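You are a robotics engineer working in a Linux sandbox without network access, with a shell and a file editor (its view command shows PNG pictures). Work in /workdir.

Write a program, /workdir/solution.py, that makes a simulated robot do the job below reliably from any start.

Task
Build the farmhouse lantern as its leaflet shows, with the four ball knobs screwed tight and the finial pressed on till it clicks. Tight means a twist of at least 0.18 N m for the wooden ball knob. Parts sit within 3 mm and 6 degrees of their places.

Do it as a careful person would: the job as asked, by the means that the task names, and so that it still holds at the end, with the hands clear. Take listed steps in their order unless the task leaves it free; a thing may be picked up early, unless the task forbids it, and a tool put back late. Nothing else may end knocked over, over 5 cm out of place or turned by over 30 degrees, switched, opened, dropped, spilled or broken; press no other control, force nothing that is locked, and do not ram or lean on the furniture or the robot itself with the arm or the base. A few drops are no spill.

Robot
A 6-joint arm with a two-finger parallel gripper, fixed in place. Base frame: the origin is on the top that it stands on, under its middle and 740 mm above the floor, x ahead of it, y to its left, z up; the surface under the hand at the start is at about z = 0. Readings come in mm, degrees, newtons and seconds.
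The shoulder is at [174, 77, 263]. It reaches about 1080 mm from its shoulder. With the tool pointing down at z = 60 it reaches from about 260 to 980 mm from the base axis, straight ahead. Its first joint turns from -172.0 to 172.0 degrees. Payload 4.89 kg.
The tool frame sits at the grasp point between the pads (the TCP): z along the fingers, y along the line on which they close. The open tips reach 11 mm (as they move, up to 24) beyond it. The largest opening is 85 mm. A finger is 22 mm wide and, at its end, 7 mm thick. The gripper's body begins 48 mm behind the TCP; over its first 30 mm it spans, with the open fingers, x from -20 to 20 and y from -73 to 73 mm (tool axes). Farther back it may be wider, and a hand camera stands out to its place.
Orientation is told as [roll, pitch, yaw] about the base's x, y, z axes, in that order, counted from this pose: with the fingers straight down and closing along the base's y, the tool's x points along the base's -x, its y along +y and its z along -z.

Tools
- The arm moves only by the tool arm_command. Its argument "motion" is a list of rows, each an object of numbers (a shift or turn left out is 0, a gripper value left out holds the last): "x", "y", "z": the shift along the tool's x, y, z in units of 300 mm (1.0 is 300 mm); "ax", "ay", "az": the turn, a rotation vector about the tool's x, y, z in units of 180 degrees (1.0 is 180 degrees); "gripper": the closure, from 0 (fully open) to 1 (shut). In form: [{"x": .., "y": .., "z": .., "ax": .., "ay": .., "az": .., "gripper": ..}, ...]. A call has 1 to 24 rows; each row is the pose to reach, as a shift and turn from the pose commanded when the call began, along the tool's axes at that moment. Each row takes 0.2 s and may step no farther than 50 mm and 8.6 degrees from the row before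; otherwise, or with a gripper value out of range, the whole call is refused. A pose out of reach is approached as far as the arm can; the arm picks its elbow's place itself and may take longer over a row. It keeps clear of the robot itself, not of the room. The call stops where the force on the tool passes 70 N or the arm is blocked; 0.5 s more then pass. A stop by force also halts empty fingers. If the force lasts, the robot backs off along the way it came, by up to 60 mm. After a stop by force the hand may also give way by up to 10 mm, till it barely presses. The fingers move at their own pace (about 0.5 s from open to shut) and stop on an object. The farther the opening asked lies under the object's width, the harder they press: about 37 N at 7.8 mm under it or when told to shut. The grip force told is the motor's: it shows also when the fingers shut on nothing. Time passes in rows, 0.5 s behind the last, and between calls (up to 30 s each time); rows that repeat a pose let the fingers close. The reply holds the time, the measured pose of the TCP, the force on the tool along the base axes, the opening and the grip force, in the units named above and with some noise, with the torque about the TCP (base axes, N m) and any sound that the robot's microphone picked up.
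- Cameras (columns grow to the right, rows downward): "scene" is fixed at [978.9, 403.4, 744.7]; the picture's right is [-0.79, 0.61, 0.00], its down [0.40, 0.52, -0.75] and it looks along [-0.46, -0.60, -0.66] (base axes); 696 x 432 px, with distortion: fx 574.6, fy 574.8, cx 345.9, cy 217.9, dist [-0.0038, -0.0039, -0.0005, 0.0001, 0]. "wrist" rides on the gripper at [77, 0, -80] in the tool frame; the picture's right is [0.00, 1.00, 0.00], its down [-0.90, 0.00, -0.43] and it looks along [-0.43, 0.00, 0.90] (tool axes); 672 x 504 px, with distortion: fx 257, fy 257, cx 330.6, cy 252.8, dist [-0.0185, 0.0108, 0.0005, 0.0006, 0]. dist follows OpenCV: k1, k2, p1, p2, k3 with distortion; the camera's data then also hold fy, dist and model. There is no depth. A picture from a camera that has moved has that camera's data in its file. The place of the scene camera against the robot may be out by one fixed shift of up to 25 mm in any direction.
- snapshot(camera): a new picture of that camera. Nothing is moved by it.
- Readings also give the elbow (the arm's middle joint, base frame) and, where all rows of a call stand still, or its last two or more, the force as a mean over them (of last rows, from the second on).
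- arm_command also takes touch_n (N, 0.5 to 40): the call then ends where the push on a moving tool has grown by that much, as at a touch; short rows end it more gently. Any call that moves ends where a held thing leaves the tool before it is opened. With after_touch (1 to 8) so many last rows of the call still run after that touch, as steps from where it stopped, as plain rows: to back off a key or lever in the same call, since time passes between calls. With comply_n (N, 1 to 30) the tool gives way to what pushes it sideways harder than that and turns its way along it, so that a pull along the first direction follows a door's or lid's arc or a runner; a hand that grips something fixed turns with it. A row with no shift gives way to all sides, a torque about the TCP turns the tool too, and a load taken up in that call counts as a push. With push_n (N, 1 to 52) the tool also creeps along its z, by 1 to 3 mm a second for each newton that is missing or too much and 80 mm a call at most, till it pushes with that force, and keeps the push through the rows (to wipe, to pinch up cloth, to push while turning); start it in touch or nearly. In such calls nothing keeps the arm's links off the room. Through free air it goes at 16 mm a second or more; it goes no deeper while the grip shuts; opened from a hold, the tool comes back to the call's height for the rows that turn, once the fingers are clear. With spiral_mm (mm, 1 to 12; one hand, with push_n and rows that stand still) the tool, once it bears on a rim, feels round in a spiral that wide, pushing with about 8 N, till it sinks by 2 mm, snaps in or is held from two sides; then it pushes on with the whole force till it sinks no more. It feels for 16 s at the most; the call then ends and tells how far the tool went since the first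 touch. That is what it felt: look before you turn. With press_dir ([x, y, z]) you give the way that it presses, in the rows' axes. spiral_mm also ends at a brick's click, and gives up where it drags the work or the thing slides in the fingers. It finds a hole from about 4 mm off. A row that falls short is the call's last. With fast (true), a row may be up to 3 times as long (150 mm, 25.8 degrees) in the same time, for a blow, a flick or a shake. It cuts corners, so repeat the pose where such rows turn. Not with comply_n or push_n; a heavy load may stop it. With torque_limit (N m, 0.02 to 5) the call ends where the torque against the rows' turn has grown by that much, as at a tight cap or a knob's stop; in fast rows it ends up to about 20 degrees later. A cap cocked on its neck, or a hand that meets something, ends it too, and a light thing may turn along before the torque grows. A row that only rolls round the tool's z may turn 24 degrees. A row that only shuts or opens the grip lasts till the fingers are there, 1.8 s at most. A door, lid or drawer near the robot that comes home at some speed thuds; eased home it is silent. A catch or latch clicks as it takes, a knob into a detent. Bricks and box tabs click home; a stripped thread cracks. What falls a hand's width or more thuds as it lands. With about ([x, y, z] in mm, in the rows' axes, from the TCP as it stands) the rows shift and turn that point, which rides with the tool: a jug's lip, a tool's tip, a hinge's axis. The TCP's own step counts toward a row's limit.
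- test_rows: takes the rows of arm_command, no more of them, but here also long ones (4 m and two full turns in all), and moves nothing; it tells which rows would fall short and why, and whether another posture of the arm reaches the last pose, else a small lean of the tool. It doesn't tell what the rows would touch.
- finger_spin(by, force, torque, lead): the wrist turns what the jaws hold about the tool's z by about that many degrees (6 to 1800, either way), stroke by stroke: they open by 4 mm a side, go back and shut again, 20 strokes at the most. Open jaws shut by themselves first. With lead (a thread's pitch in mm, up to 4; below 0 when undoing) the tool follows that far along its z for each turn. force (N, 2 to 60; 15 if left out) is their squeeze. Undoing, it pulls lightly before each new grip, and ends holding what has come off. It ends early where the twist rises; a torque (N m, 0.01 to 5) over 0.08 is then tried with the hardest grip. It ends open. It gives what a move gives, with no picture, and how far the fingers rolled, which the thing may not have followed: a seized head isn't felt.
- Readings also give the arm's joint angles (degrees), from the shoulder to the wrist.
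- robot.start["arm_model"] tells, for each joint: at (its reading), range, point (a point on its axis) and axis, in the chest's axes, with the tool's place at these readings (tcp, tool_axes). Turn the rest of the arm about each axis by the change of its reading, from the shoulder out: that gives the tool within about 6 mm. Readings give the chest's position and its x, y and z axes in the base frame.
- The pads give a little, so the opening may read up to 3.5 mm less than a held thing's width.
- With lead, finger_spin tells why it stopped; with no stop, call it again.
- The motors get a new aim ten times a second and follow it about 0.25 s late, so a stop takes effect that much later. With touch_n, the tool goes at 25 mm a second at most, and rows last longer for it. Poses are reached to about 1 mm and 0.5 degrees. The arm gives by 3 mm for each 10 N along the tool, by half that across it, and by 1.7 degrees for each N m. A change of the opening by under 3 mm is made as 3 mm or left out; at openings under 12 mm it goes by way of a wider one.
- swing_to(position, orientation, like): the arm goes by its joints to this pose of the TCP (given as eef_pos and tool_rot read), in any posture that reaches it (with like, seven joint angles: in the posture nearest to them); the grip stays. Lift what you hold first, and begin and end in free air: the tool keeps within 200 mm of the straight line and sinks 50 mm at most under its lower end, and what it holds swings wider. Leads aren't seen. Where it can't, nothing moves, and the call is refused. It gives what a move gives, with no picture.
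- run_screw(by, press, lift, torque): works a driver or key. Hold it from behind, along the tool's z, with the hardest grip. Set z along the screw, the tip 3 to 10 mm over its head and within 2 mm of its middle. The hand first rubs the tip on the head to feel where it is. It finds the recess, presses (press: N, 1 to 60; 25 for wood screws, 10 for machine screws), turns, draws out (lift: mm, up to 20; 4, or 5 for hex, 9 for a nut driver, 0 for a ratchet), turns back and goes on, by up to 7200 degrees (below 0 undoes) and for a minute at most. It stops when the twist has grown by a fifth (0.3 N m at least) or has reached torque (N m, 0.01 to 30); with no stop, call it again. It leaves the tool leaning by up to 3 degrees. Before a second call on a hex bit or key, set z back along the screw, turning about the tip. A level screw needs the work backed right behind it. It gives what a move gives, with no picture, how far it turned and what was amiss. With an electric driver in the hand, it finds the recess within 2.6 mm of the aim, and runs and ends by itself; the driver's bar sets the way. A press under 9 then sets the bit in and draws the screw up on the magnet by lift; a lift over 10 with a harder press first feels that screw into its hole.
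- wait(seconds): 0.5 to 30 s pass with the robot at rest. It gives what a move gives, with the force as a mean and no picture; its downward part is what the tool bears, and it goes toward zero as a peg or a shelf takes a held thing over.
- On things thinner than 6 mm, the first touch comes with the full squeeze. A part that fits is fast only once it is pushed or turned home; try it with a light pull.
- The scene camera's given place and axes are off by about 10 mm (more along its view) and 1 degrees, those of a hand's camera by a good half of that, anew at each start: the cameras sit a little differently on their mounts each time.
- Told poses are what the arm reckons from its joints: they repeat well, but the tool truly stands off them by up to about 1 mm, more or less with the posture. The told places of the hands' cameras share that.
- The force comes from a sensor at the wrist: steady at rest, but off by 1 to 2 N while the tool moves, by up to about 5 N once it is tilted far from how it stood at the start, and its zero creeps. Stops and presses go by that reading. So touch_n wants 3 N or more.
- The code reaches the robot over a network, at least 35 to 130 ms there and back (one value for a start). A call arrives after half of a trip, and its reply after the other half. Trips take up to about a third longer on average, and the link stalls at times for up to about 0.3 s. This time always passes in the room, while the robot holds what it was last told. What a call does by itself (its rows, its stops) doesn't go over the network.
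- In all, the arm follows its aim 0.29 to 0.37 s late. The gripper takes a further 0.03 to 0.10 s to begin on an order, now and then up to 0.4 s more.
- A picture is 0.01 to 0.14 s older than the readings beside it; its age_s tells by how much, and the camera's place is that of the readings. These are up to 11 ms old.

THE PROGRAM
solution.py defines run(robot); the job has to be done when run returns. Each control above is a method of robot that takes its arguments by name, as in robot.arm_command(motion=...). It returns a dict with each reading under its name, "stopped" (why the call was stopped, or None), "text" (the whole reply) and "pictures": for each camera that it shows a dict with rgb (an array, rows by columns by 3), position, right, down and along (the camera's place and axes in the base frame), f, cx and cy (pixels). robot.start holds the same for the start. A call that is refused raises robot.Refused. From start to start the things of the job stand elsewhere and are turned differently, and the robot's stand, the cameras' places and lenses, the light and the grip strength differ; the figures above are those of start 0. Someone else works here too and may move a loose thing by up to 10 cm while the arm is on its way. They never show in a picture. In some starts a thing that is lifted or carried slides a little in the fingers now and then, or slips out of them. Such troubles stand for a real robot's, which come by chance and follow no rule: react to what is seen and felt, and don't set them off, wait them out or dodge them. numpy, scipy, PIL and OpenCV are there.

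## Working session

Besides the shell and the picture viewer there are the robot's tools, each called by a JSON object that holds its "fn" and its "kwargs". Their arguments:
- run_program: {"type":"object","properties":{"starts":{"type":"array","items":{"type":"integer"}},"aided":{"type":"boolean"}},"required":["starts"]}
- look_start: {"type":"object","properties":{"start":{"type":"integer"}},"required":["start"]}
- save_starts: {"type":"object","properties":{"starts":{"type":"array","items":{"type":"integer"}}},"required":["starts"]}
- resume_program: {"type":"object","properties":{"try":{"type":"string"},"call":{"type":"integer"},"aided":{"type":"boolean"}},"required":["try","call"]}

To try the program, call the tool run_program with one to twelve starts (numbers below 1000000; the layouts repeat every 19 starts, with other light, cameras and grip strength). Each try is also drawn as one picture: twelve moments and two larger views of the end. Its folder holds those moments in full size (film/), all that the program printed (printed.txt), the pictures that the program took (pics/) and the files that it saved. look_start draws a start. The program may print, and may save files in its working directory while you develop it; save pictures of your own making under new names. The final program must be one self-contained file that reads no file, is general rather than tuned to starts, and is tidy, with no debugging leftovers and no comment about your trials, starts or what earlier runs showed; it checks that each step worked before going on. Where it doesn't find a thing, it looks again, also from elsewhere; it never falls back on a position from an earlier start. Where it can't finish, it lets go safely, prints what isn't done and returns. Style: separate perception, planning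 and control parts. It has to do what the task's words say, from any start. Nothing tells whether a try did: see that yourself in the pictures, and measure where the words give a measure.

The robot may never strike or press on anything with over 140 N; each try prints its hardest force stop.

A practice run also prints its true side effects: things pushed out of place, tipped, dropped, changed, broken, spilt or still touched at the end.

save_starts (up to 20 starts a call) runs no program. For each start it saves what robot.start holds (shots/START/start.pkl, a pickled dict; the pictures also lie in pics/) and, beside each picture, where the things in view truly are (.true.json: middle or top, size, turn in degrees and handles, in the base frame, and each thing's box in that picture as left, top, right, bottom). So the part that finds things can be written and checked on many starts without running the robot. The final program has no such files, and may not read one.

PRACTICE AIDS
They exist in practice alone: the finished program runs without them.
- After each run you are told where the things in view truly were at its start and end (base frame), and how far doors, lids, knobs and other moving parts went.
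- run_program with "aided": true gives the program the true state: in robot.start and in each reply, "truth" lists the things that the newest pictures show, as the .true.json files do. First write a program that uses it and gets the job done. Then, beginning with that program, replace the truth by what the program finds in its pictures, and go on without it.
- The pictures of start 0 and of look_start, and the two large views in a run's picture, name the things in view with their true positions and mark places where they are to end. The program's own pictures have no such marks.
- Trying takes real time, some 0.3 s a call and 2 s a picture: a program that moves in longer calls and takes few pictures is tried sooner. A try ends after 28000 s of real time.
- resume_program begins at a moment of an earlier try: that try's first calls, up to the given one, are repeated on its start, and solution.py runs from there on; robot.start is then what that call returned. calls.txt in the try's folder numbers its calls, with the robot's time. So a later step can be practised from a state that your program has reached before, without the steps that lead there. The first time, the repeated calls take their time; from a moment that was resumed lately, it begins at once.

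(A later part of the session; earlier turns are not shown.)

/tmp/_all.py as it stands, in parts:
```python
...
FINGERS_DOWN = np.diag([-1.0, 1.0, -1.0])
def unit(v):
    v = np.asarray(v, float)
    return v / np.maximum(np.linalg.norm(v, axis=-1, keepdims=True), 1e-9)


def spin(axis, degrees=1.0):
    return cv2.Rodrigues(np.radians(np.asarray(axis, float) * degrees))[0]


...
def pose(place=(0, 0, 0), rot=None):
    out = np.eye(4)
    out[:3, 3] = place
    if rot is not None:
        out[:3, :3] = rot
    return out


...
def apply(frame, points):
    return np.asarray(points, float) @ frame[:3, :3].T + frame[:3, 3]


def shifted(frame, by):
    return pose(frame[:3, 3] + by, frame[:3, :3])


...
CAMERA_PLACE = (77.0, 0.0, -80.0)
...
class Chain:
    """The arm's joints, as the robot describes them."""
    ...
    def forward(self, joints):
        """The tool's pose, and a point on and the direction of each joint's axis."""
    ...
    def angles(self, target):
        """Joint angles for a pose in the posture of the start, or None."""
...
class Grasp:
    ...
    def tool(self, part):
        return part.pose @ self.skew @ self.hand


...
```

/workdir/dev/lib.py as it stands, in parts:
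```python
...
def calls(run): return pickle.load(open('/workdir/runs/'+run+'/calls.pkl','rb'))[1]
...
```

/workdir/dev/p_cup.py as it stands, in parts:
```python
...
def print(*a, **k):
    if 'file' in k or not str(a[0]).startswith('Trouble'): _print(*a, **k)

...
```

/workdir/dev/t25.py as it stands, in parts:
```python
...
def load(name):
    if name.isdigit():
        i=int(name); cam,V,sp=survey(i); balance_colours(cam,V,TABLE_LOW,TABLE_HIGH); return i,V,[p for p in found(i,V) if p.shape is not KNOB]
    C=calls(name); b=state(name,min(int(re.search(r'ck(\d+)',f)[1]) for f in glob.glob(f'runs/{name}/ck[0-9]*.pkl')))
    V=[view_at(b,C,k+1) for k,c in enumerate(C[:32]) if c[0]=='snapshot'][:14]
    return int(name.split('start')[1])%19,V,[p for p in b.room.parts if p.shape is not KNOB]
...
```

```bash
cd /workdir; export OMP_NUM_THREADS=1 OPENBLAS_NUM_THREADS=1; cat > dev/t67.py <<'E'
exec(open('/workdir/dev/lib.py').read())
ch=Chain(pickle.load(open('/workdir/shots/0/start.pkl','rb')))
C=calls('041_start11'); tool=None
for k,c in enumerate(C):
    if not c: continue
    n,a,r=c
    if n=='test_rows' and (k+1) in (879,886,893,900,907,929,936):
        Ts=[tool@pose(np.array([m['x'],m['y'],m['z']])*300,spin(np.array([m['ax'],m['ay'],m['az']])*180)) for m in a['motion'][-2:]]
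        sh=re.search(r'short by ([\d.]+)',r['text']); sh=float(sh[1]) if sh else 0
        T=shifted(Ts[1],-unit((Ts[1]-Ts[0])[:3,3])*sh); j=ch.angles(T); P=ch.forward(j)[1]
        print(k+1,sh,ch.angles(Ts[0]).round(),j.round(),'elbow',P[2].round(),'w1',P[3].round(),'cam',apply(T,CAMERA_PLACE).round())
    if 'eef_pos' in r: tool=pose(r['eef_pos'],Rotation.from_euler('xyz',r['tool_rot'],degrees=True).as_matrix()@FINGERS_DOWN)
bad,good=pickle.load(open('/workdir/dev/selfcol2.pkl','rb'))
J=np.array([g[2] for g in good]); 
for i in np.argsort(-J[:,5])[:60:6]: print(J[i])
E
python dev/t67.py
```

```text
879 19.0 [-21.  26. 155. 142. 128.  98.] [-10.  27. 142. 124. 121. 108.] elbow [249. -27. 643.] w1 [326. -41. 259.] cam [311.  72.  47.]
886 19.0 [-21.  26. 155. 143. 128. -83.] [-10.  27. 142. 124. 121. -72.] elbow [248. -27. 643.] w1 [326. -40. 259.] cam [306. -56. 133.]
893 15.0 [-26.  25. 152. 136. 125. 102.] [-16.  27. 139. 120. 118. 111.] elbow [248. -47. 642.] w1 [341. -74. 262.] cam [336.  48.  47.]
900 15.0 [-26.  25. 152. 136. 125. -78.] [-16.  27. 139. 120. 118. -69.] elbow [248. -47. 642.] w1 [341. -74. 262.] cam [311. -77. 133.]
907 15.0 [-48.  24. 146. 122. 112.  27.] [-34.  26. 137. 112. 101.  36.] elbow [ 221. -100.  644.] w1 [ 314. -163.  268.] cam [304.  13. 133.]
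929 41.0 [-57.  15. 155. 133. 107.  23.] [-46.  17. 148. 126. 100.  32.] elbow [152. -86. 669.] w1 [ 223. -160.  291.] cam [270.  -8. 139.]
936 0 [-21.  26. 155. 142. 128.   8.] [ -8.  27. 139. 121. 119.  19.] elbow [253. -20. 641.] w1 [347. -33. 261.] cam [268.  49. 133.]
[-24.7  57.4   0.   77.3 126.7 145.  -80.4]
[-30.4  50.6   0.   96.1 147.5 144.8  89.2]
[-24.8  57.3   0.   77.2 126.9 144.6 -80.6]
[-23.5  54.4   0.   83.9 128.9 144.6 -78.3]
[-24.6  60.    0.   77.2 129.8 144.3 -80.7]
[-21.4  55.5   0.   80.2 123.9 144.1 -75.1]
[  -7.8   46.1    0.   111.4  168.3  143.9 -103.3]
[-19.1  60.9   0.   73.  119.1 143.5 -72. ]
[-19.3  60.8   0.   73.2 119.2 143.3 -71.7]
[-16.6  56.7   0.   75.2 113.4 143.  -67.6]
```

```bash
cd /workdir && ls && wc -l src/*.py
```

```text
dev
pics
runs
shots
sol_022_dev.py
sol_final_A.py
solution.py
src
src_bak10
src_bak11
src_bak6
src_bak7
src_bak8
src_bak9
start0
v
   118 src/00_head.py
    38 src/10_shapes.py
   201 src/11_solids.py
   118 src/12_kit.py
   158 src/20_camera.py
   113 src/21_fit.py
   361 src/22_search.py
    64 src/23_fixtures.py
   218 src/30_room.py
   349 src/31_plans.py
    98 src/40_arm.py
   509 src/50_job.py
  2345 total
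```

```bash
cd /workdir && cat src/50_job.py
```

```text
# ======================================================================================================================
# The job
# ======================================================================================================================

TABLE_LOW, TABLE_HIGH = (-150, -600), (1050, 110)
SURVEY = [((600, -100, 290), 0, 0), ((830, -100, 270), 0, 0), ((800, -330, 270), 0, 0), ((800, -350, 270), -70, 0),
          ((600, -370, 290), -90, 0), ((400, -370, 290), -90, 0), ((190, -400, 290), -110, 0), ((130, -400, 290), -170, 0),
          ((300, -280, 290), -180, 0), ((500, -200, 290), -180, 0), ((500, -200, 290), -90, 25), ((500, -250, 290), 0, -20),
          ((400, -130, 290), 70, 0), ((680, -130, 290), 90, 0)]
SEARCH_PLACES = [np.array([x, y, FLOORS[1]]) for x in (30, 280, 540, 800) for y in (-480, -260, -40) if x > 100 or y < -300]
SEARCH_REACH = 180.0
PROBES = [(0, 0), (0, 0), (1.8, 0), (-1.8, 0), (0, 1.8), (0, -1.8)]
ENTERED = {KNOB: 3.5, FINIAL: 4.0}    # how far these slip on to their pins before they resist
KNOB_TORQUE, KNOB_TIGHT, KNOB_PITCH = 0.26, 0.22, 1.0     # N m asked for, N m accepted, mm a turn
FINIAL_PUSHES = (20, 27, 34, 42)
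CONE_HEIGHT = 38.7                    # where the tips of the nearly shut fingers bear on the finial


class Builder:
    def __init__(self, robot):
        self.arm, self.chain = Arm(robot), Chain(robot.start)
        self.room = None
        self.held = None          # the part in the hand, in the tool's frame
        self.width = None         # the opening at which it was gripped
        self.last_place = None    # where a part was last handled
        self.goal = None          # the pose for which the hand last set out
        self.doubts = []          # places where things may not be as they were last seen
        self.alarms = []          # what single pictures have called into question in the present step
        self.fast = False         # whether the part of the present step is screwed tight or has clicked

    # ---- moving ----

    def move(self, *keys, **options):
        """Goes through the key poses; tells whether a touch ended the move."""
        stopped = self.arm.through(*keys, **options)
        if self.held and self.arm.opening < self.width - 5:
            name, self.held = self.held.shape.name, None
            self.doubts.append(self.arm.tool[:3, 3] * (1, 1, 0))
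            raise Slipped(f"the {name} slipped out of the fingers")
        if stopped and "touch_n" not in options or self.arm.hindered:
            raise Blocked(f"the arm was stopped: {stopped}")
        return bool(stopped)

    def travel(self, goal, opening=None, then=()):
        """Goes over everything to a pose, if the robot can get there and on through further ones."""
        arm = self.arm
        keys = self.room.route(arm.aim, goal, max(arm.opening, opening or 0), self.held)
        self.goal = then[0] if then else goal
        if not arm.can_follow(keys, then, opening):
            self.room.shunned.append((self.goal, (0, 2)))
            raise OutOfReach("a pose is out of the robot's reach")
        self.move(*keys, opening=opening)

    # ---- looking ----

    def confirmed(self, good, alarm):
        """Whether a single picture bears out what is expected; if not, that is a trouble, unless a closer look has
        twice found nothing amiss."""
        if not good and self.alarms.count(alarm) < 2:
            self.alarms.append(alarm)
            raise Trouble(alarm)
        return good

    def survey(self):
        """Looks over the whole table, calibrates the camera and finds the kit."""
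        arm, views = self.arm, []
        self.move(shifted(arm.tool, max(300 - arm.tool[2, 3], 0) * EZ))
        for place, yaw, lean in SURVEY:
            self.move(pose(place, hand_down(yaw, lean)))
            views.append(arm.look())
        specks = calibrate(arm.camera, views)
        balance_colours(arm.camera, views, TABLE_LOW, TABLE_HIGH)
        parts = find_parts(views, TABLE_LOW, TABLE_HIGH, KIT)
        if not any(part.shape is BASE for part in parts):
            raise Trouble("the base was not found")
        parts = [examine(part, best_views(part, views, 8), parts) if part.shape is BASE else part for part in parts]
        for _ in range(3):
            refine_mount(arm.camera, [(part, best_views(part, views, 8)) for part in parts if part.score > 0.55], parts)
            parts = [fit(part, best_views(part, views, 8), stiffness(3, 3), (3, 2), parts) for part in parts]
        fixtures = Fixtures(Chart(views, TABLE_LOW, TABLE_HIGH), specks, [part for part in parts if part.shape in (BASE, ROOF)])
        self.room = Room(self.chain, fixtures, [tidied(part) for part in parts])
        self.last_place = self.room.base.middle
        trace("survey", *[show(part) for part in self.room.parts], sep="\n")  #D

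    def look_at(self, place, count, distance, screens=None):
        """Views of a place from several sides, past the screens or else past all parts round it."""
        views = []
        if screens is None:
            screens = [part for part in [Room.PLATE, *self.room.near(place, 150)] if part.distance(place[None])[0] > 12]
        for tool in look_poses(self.room, place, self.arm.yaw, distance, views, screens):
            with contextlib.suppress(OutOfReach):
                self.travel(tool, None if self.held else FULL_OPENING)
                views.append(self.arm.look())
            if len(views) == count:
                break
        return views

    def recheck(self, part, views):
        """Puts a new fit of a loose part in the place of the old one; strikes the part out if it is not there."""
        room = self.room
        room.loose.remove(part)
        seen = examine(part, views, room.near(part.middle, 150))
        trace("examine", show(part), "->", show(seen), len(views))  #D
        sketch(views[-1], [seen], room.near(part.middle, 150), views[:-1])  #D
        if not credible(seen):
            return None
        room.loose.append(seen)
        return seen

    def examined(self, part, more_views=0):
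        """A loose part as it is seen from close by, or None if it is not there."""
        views = self.look_at(part.at(min(part.shape.height / 2, 25)), 2 + (part.shape is KNOB) + more_views,
                             125 + part.shape.radius / 3)
        return self.recheck(part, views) if len(views) > 1 else part

    def look_about(self, place):
        """Takes stock of the loose parts round a place."""
        room, views = self.room, self.look_at(place, 4, 210)
        for part in list(room.loose):
            if np.linalg.norm((part.middle - place)[:2]) < SEARCH_REACH and len(best_views(part, views)) > 1:
                self.recheck(part, best_views(part, views))
        found = find_parts(views, place[:2] - SEARCH_REACH, place[:2] + SEARCH_REACH, room.missing(), room.parts)
        trace("look about", place, [show(part) for part in found])  #D
        room.loose += [part for part in found if credible(part)]

    def find(self, step):
        """A loose part for the step, seen from close by; the table is searched if none is where it was."""
        places = [self.last_place] + sorted(SEARCH_PLACES, key=lambda place: np.linalg.norm(place - self.last_place))
        for misses in range(2 * len(places)):
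            part = easiest(self.room, step, self.arm.yaw)
            if part:
                seen = self.examined(part, min(misses + self.room.is_propped(part), 2))
                if seen:
                    return seen
                self.look_about(part.middle * (1, 1, 0))
            elif places:
                self.look_about(places.pop(0))
        raise Trouble(f"no {step.shape.name} was found")

    def find_lantern(self):
        """Finds the lantern anew: it may have rocked on the mat's edge, or someone may have moved it."""
        room = self.room
        views = self.look_at(room.base.middle, 4, 270, screens=[])
        base = find_base(room.base, room.built, views, room.near(room.base.middle, 200)[len(room.lantern):])
        trace("lantern", show(room.base), "->", show(base), len(views))  #D
        if base.score < 0.35:
            raise Trouble("the lantern was not found")
        room.base = base

    def sight(self, step):
        """Sees the held part and what it goes on to in one picture."""
        room, view = self.room, self.arm.look()
        held, landmark = fit_held(self.held, view), room.landmark
        others = [part for part in room.lantern if part.shape is not landmark.shape] + [held]
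        seen = fit(landmark, [view], stiffness((3, 3, 0.5), (0.3, 0.3, 2)), (8, 4, 2, 2), others)
        base = room.base.moved(seen.pose @ inv(landmark.pose))
        shown = [held, seen]  #D
        if landmark.shape is ROOF:
            pin = step.pin.moved(base.pose)
            seen_pin = find_pin(pin, view, [held])
            base = base.moved(pose(seen_pin.middle - pin.middle))
            trace("pin %.2f" % seen_pin.score, seen_pin.middle - pin.middle); shown.append(seen_pin)  #D
        now = held.moved(inv(view.tool))  #D
        trace("sight held %.2f" % held.score, now.pose[:3, 3], (now.pose - self.held.pose)[:3, 3], turn_of(now.pose @ inv(self.held.pose)), "base %.2f" % seen.score, (base.at(178) - room.base.at(178)), turn_of(base.pose @ inv(room.base.pose)))  #D
        sketch(view, shown, others)  #D
        if self.confirmed(seen.score > 0.3, "the lantern is no longer where it was"):
            room.base = base
        if self.confirmed(held.score > 0.3, f"the {step.shape.name} has shifted in the fingers"):
            self.held = held.moved(inv(view.tool))

    def inspect(self, step):
        """Looks from several sides for the step's part on the lantern, at any height."""
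        room, seat = self.room, self.room.seat(step)
        views = self.look_at(seat.middle, 3, 190)
        room.threaded = find_threaded(seat, np.arange(0, step.rise, 9), views, room.lantern)

    def is_done(self, step):
        part = self.room.threaded
        return bool(part and part.score and np.linalg.norm(part.middle - self.room.seat(step).middle) < 3.5
                    and (self.fast or step.shape not in (KNOB, FINIAL)))

    # ---- handling ----

    def take(self, part, grasp):
        arm, room, name = self.arm, self.room, part.shape.name
        tool = grasp.tool(part)
        self.travel(backed(tool, APPROACH), grasp.opening, [tool, shifted(tool, 25 * EZ)])
        view = arm.look()
        seen = fit(part, [view], stiffness((4, 4, 0.5), (0.7, 0.7, 4)), (8, 4, 2, 2), room.without(part).near(part.middle, 150))
        trace("pregrasp", show(part), "->", show(seen))  #D
        sketch(view, [seen])  #D
        self.last_place = part.middle * (1, 1, 0)
        self.doubts.append(self.last_place)
        if self.confirmed(seen.score > 0.45 * part.score and np.linalg.norm(seen.middle - part.middle) < 4,
                          f"the {name} is no longer where it was"):
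            part.pose = seen.pose
        tool = grasp.tool(part)
        self.move(backed(tool, 35))
        if self.move(tool, pace=10, touch_n=5) and np.linalg.norm((arm.tool - tool)[:3, 3]) > 2.5:
            room.shunned.append((tool, (1,)))
            raise Trouble(f"the fingers met something on the way to the {name}")
        arm.set_opening(0)
        held = Part(part.shape, inv(grasp.hand))
        held.pose[[0, 2], 3] = (inv(arm.tool) @ part.pose)[[0, 2], 3]
        view = arm.look()  #D
        trace("gripped %.2f" % fit_held(held, view).score, arm.opening, (fit_held(held, view).moved(inv(view.tool)).pose - held.pose)[:3, 3])  #D
        if not -5 < arm.opening - grasp.width < 3:
            raise Trouble(f"the {name} was missed")
        if part.shape is RAIL:
            self.confirmed(fit_held(held, arm.look()).score > 0.55, "the rail is not gripped where it should be")
        self.doubts.pop()
        self.room = room.without(part)
        self.held, self.width = held, arm.opening
        aside = shifted(arm.aim, way_out(self.room, part, arm.aim, grasp.width))
        if (aside != arm.aim).any(): trace("way out", (aside - arm.aim)[:3, 3])  #D
        self.move(shifted(arm.aim, 4 * EZ), shifted(aside, 4 * EZ), shifted(aside, 25 * EZ), pace=15)

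    def release(self, spare):
        self.arm.set_opening(self.width + spare)
        self.held = None
        self.move(backed(self.arm.aim, 12), backed(self.arm.aim, APPROACH), pace=30)

    def set_down(self, down):
        """Sets the held part down on the mat."""
        arm, tool = self.arm, down.pose @ inv(self.held.pose)
        self.travel(shifted(tool, 30 * EZ), then=[tool, backed(tool, APPROACH)])
        self.move(shifted(tool, -4 * EZ), pace=6, touch_n=4)
        trace("down", (arm.tool - tool)[:3, 3])  #D
        self.last_place = down.middle * (1, 1, 0)
        if (arm.tool - tool)[2, 3] > 11:
            self.doubts.append(self.last_place)
            raise Trouble(f"something is in the way of setting the {down.shape.name} down")
        self.release(10)
        if down.shape in (RAIL, ROOF):
            down = down.turned(align(down.axis, EZ), min(down.surface, key=lambda point: point[2]))
        self.room.loose.append(tidied(Part(down.shape, down.pose, 1.0)))

    def put_aside(self):
        """Sets the held part down on a free place, the right way up if the hand's hold allows it."""
        arm, shape = self.arm, self.held.shape
        part, grasp = self.held.moved(arm.tool), Grasp(inv(self.held.pose), self.width, self.width + 10, 0, np.eye(4))
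        for rot in (np.eye(3), spin(EY, 90), part.pose[:3, :3]):
            down = clears_floor(shape, rot, grasp) and landing(self.room, part, grasp, rot, arm.yaw)
            if down:
                return self.set_down(down)
        raise Trouble(f"there is no room to set the {shape.name} down")

    def clear_round(self, part):
        """Moves a loose part away that stands close to this one."""
        others = [other for other in self.room.loose if other is not part and other.distance(part.surface, 70).min() < 70]
        for other in sorted(others, key=lambda other: other.distance(part.surface, 70).min()):
            other = self.examined(other)
            plan = other and self.pick(other, None)
            if plan:
                return self.set_down(plan[1])
        raise Trouble(f"the hand can't get at the {part.shape.name}")

    def free(self, part, step):
        """Brings a part that the hand can't grip into the open: a rail is drawn by a hole, anything else is pushed."""
        arm, room = self.arm, self.room
        hooked = part.shape is RAIL and part.tilt < STANDING and plan_tow(room, part, step, arm.yaw)
        plan = hooked or (part in room.loose and plan_shove(room, part))
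        if not plan:
            return self.clear_round(part)
        tool, pull, after = plan
        trace("tow", bool(hooked), show(part), tool[:3, 3], tool[:3, 2], pull, show(after))  #D
        self.travel(backed(tool, APPROACH), POKE_OPENING, [tool, shifted(tool, pull)])
        self.move(backed(tool, 25))
        if hooked:
            self.move(backed(tool, 12), shifted(tool, 5 * EZ), shifted(tool, -5 * EZ), pace=2.5, touch_n=3)
            self.move(shifted(arm.tool, -0.7 * EZ))
        else:
            self.move(tool, pace=5, touch_n=4)
        self.move(shifted(arm.aim, pull), pace=4, touch_n=12 if hooked else 6)
        self.move(shifted(arm.aim, 12 * EZ), shifted(backed(arm.aim, APPROACH), 12 * EZ), pace=20)
        self.last_place = (part.middle + after.middle) / 2 * (1, 1, 0)
        part.pose = after.pose
        self.look_about(self.last_place)

    def withdraw(self):
        """Gets the hand out from between things."""
        arm = self.arm
        if arm.tool[2, 3] < ROD_TOP + 80:
            if not self.held:
                arm.set_opening(min(arm.opening + 10, FULL_OPENING))
            ways = [[backed(arm.aim, back), shifted(backed(arm.aim, back), (70 - back) * EZ)] for back in (40, 20, 0)]
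            self.move(*next(filter(arm.can_follow, ways), ways[0]), pace=20)

    def pick(self, part, step):
        """Takes the part in the hand in the best way that the robot can reach; gives the plan, or None."""
        for _ in range(25):
            plan = plan_pick(self.room, part, step, self.arm.yaw)
            with contextlib.suppress(OutOfReach):
                if plan:
                    trace("plan", show(part), "merit %.0f" % plan[0].merit, "lean %.0f" % angle_between((part.pose @ plan[0].hand)[:3, 2], -EZ), plan[1] and show(plan[1]))  #D
                    self.take(part, plan[0])
                return plan
        return None

    def fetch(self, step):
        """Takes a part for the step in the hand, after standing it up or moving it if need be."""
        for _ in range(5):
            part = self.room.threaded or self.find(step)
            plan = self.pick(part, step)
            if plan is None:
                with contextlib.suppress(OutOfReach):
                    self.free(part, step)
            elif plan[1] is None:
                return
            else:
                self.set_down(plan[1])
        raise Trouble(f"the {step.shape.name} does not stay as it is set down")

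    def wriggle(self, twist):
        """Circles the held part while it bears lightly on a ledge, so that it slips past it."""
        start = self.arm.aim
        self.move(*(start @ pose((0.7 + 0.5 * share) * level(1080 * share) + (1 + 1.5 * share) * EZ,
                                 spin(EZ, twist * np.sin(4 * np.pi * share))) for share in np.linspace(0, 1, 19)),
                  start @ pose(2.5 * EZ))

    def lower(self, step, aim, short):
        """Lowers the held part from over its entry; tells whether it went as deep as it should."""
        arm, up, stalls, left = self.arm, self.room.base.axis, 0, step.rise
        while True:
            self.move(shifted(aim, (short - 2) * up), pace=5, touch_n=5)
            before, left = left, (arm.tool - aim)[:3, 3] @ up
            trace("left", left, "rise", step.rise, "short", short, (inv(self.room.seat(step).pose) @ arm.tool @ self.held.pose)[:3, 3])  #D
            if left < (step.rise - ENTERED[step.shape] if step.shape in ENTERED else short + 3.5):
                return True
            stalls += before - left < 8
            if stalls > (1 if left > step.rise - 12 else 3):
                return False
            self.wriggle(0.8 if step.shape in (RAIL, ROOF) else 0)

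    def insert(self, step):
        """Threads the held part on and lowers it as far as the hand can go; gives the hand's pose for the seat."""
        room = self.room
        turn = seating(room, step, self.held, self.arm.yaw)
        if turn is None:
            raise Trouble(f"the hand has no room to set the {step.shape.name} on")
        tool, up = seated_hand(room, step, self.held, turn), room.base.axis
        self.travel(shifted(tool, max(step.rise, ROD_TOP - step.seat[2, 3] - 40) * up) @ pose(step.view_from),
                    then=[shifted(tool, release_height(room, step, tool)[0] * up)])
        if step.entry < ROD_TOP:
            self.sight(step)
        for probe in PROBES:
            self.move(shifted(seated_hand(room, step, self.held, turn), step.rise * up) @ pose(step.view_from), pace=30)
            self.sight(step)
            aim, up = seated_hand(room, step, self.held, turn) @ pose((*probe, 0)), room.base.axis
            short, gap = release_height(room, step, aim)
            if not gap:
                raise Trouble(f"the hand has no room to set the {step.shape.name} on")
            self.move(shifted(aim, (step.rise + 14) * up), shifted(aim, (step.rise + 5) * up))
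            if self.lower(step, aim, short):
                return aim
            self.move(shifted(aim, (step.rise + 10) * up), pace=15)
        raise Trouble(f"the {step.shape.name} does not go on")

    def screw_tight(self, seated):
        """Screws the knob between the fingers down its rod till the twist is high enough."""
        arm, up = self.arm, self.room.base.axis
        for _ in range(5):
            if arm.screw(1440, KNOB_TORQUE, KNOB_PITCH) >= KNOB_TIGHT:
                self.fast = True
                return self.release(14)
            if arm.opening < self.width / 2:
                break
            left = max((arm.tool - seated)[:3, 3] @ up, 0)
            self.move(pose(seated[:3, 3] + left * up, align(arm.tool[:3, 2], -up) @ arm.tool[:3, :3]))
        raise Trouble("the knob does not get tight")

    def screw_on_further(self, step):
        """Goes back to a knob that is on its rod, and tightens it."""
        room, knob, seat = self.room, self.room.threaded, self.room.seat(step)
        rise = max((knob.middle - seat.middle) @ seat.axis, 0) * seat.axis
        grasp = best_grasp(room.without(knob), seat, top_grasps(seat, (0,)), self.arm.yaw)
        if not grasp:
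            raise Trouble("the hand has no room to turn the knob")
        seated, self.width = grasp.tool(seat), grasp.width
        self.travel(backed(seated, APPROACH), grasp.opening, [seated])
        self.move(shifted(seated, rise), pace=10, touch_n=5)
        self.screw_tight(seated)

    def press_home(self, step):
        """Presses on the cone of the finial, harder each time, till it clicks."""
        arm, seat = self.arm, self.room.seat(step)
        tool = pose(seat.at(CONE_HEIGHT + tip_reach(POKE_OPENING)), align(arm.tool[:3, 2], -seat.axis) @ arm.tool[:3, :3])
        self.travel(backed(tool, 40), POKE_OPENING, [tool])
        self.move(backed(tool, 10))
        for push in FINIAL_PUSHES:
            if not arm.clicked:
                self.move(backed(tool, -1 - 0.7 * push), pace=2.5, touch_n=push)
                trace("pressed", push, (inv(tool) @ arm.tool)[:3, 3])  #D
        arm.through(backed(tool, 10), pace=10, opening=30)
        self.move(backed(tool, 50))
        self.fast = arm.clicked

    def nudge(self, step):
        """Pushes down the higher end of a rail that has jammed on its rods."""
        seat = self.room.seat(step)
        plan = plan_nudge(self.room, self.room.threaded, seat, self.arm.yaw)
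        if not plan:
            raise Trouble("the hand can't get at the jammed rail")
        first, last = plan
        trace("nudge", first[:3, 3], last[:3, 3], first[:3, 2])  #D
        above = shifted(first, 8 * seat.axis)
        self.travel(backed(above, APPROACH), NUDGE_OPENING, [last])
        self.move(above, pace=20)
        self.move(shifted(last, -3 * seat.axis), pace=3, touch_n=10)
        self.move(above, backed(above, APPROACH), pace=20)

    def set_on(self, step):
        """Puts the held part on the lantern, and makes it fast if it is a knob or the finial."""
        self.fast = self.arm.clicked = False
        try:
            seated = self.insert(step)
        except Slipped:
            if np.linalg.norm((self.doubts[-1] - self.room.base.middle)[:2]) < BASE.radius:
                self.room.threaded = self.room.seat(step)
            raise
        self.room.threaded, self.held = self.room.seat(step), None
        if step.shape is KNOB:
            return self.screw_tight(seated)
        self.release(10)
        if step.shape is FINIAL:
            self.press_home(step)

    def advance(self, step):
        """Does what the step still needs, and takes a look at the outcome."""
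        part = self.room.threaded
        if part and step.shape is KNOB:
            self.screw_on_further(step)
        elif part and step.shape is FINIAL:
            self.press_home(step)
        elif part and step.shape is RAIL and (inv(self.room.base.pose) @ part.pose)[2, 3] < LEDGE - 6:
            self.nudge(step)
        else:
            self.fetch(step)
            self.set_on(step)
        seat = self.room.seat(step)
        self.room.threaded = find_threaded(seat, (0,), [self.arm.look()], self.room.lantern) or seat

    # ---- the whole job ----

    def recover(self, step):
        """Gets back to a known state after a trouble: the hand free and empty, and the table as it is now."""
        self.withdraw()
        self.find_lantern()
        if self.room.threaded:
            self.inspect(step)
        while self.doubts and not self.room.threaded:
            self.look_about(self.doubts.pop())
        for place in sorted(self.room.surroundings, key=lambda place: np.linalg.norm(place - self.last_place)):
            if self.room.missing()[step.shape] > bool(self.held):
                self.look_about(place)
        if self.held:
            self.put_aside()

    def do_step(self, step):
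        for attempt in range(10):
            try:
                if attempt:
                    self.recover(step)
                if not self.is_done(step):
                    self.advance(step)
                if not self.is_done(step):
                    raise Trouble(f"the {step.shape.name} is not firmly on its seat")
                self.room.built.append(step)
                self.room.threaded, self.doubts, self.alarms = None, [], []
                return
            except Trouble as trouble:
                trace("TROUBLE", trouble)  #D
                print(f"Trouble with part {len(self.room.built) + 1}: {trouble}.")
                if isinstance(trouble, Blocked) and self.goal is not None:
                    self.room.shunned.append((self.goal, (0, 2)))
                last = trouble
        raise last

    def build(self):
        if self.room is None:
            self.survey()
        for step in leaflet_steps()[len(self.room.built):]:
            checkpoint(self, step)  #D
            self.do_step(step)

    def leave(self):
        """Lets go of what is held, and takes the hand well clear."""
        for action in (self.withdraw, self.put_aside):
            with contextlib.suppress(Trouble):
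                if self.held:
                    action()
        with contextlib.suppress(Trouble):
            self.withdraw()
            self.move(shifted(self.arm.aim, max(380 - self.arm.tool[2, 3], 0) * EZ))


def run(robot):
    builder = Builder(robot)
    resume(builder)  #D
    try:
        builder.build()
        print("The lantern is built.")
    except Trouble as trouble:
        rest = leaflet_steps()[len(builder.room.built) if builder.room else 0:]
        print(f"Stopped because {trouble}. Not done: {', '.join(step.shape.name for step in rest)}.")
    finally:
        builder.leave()
```

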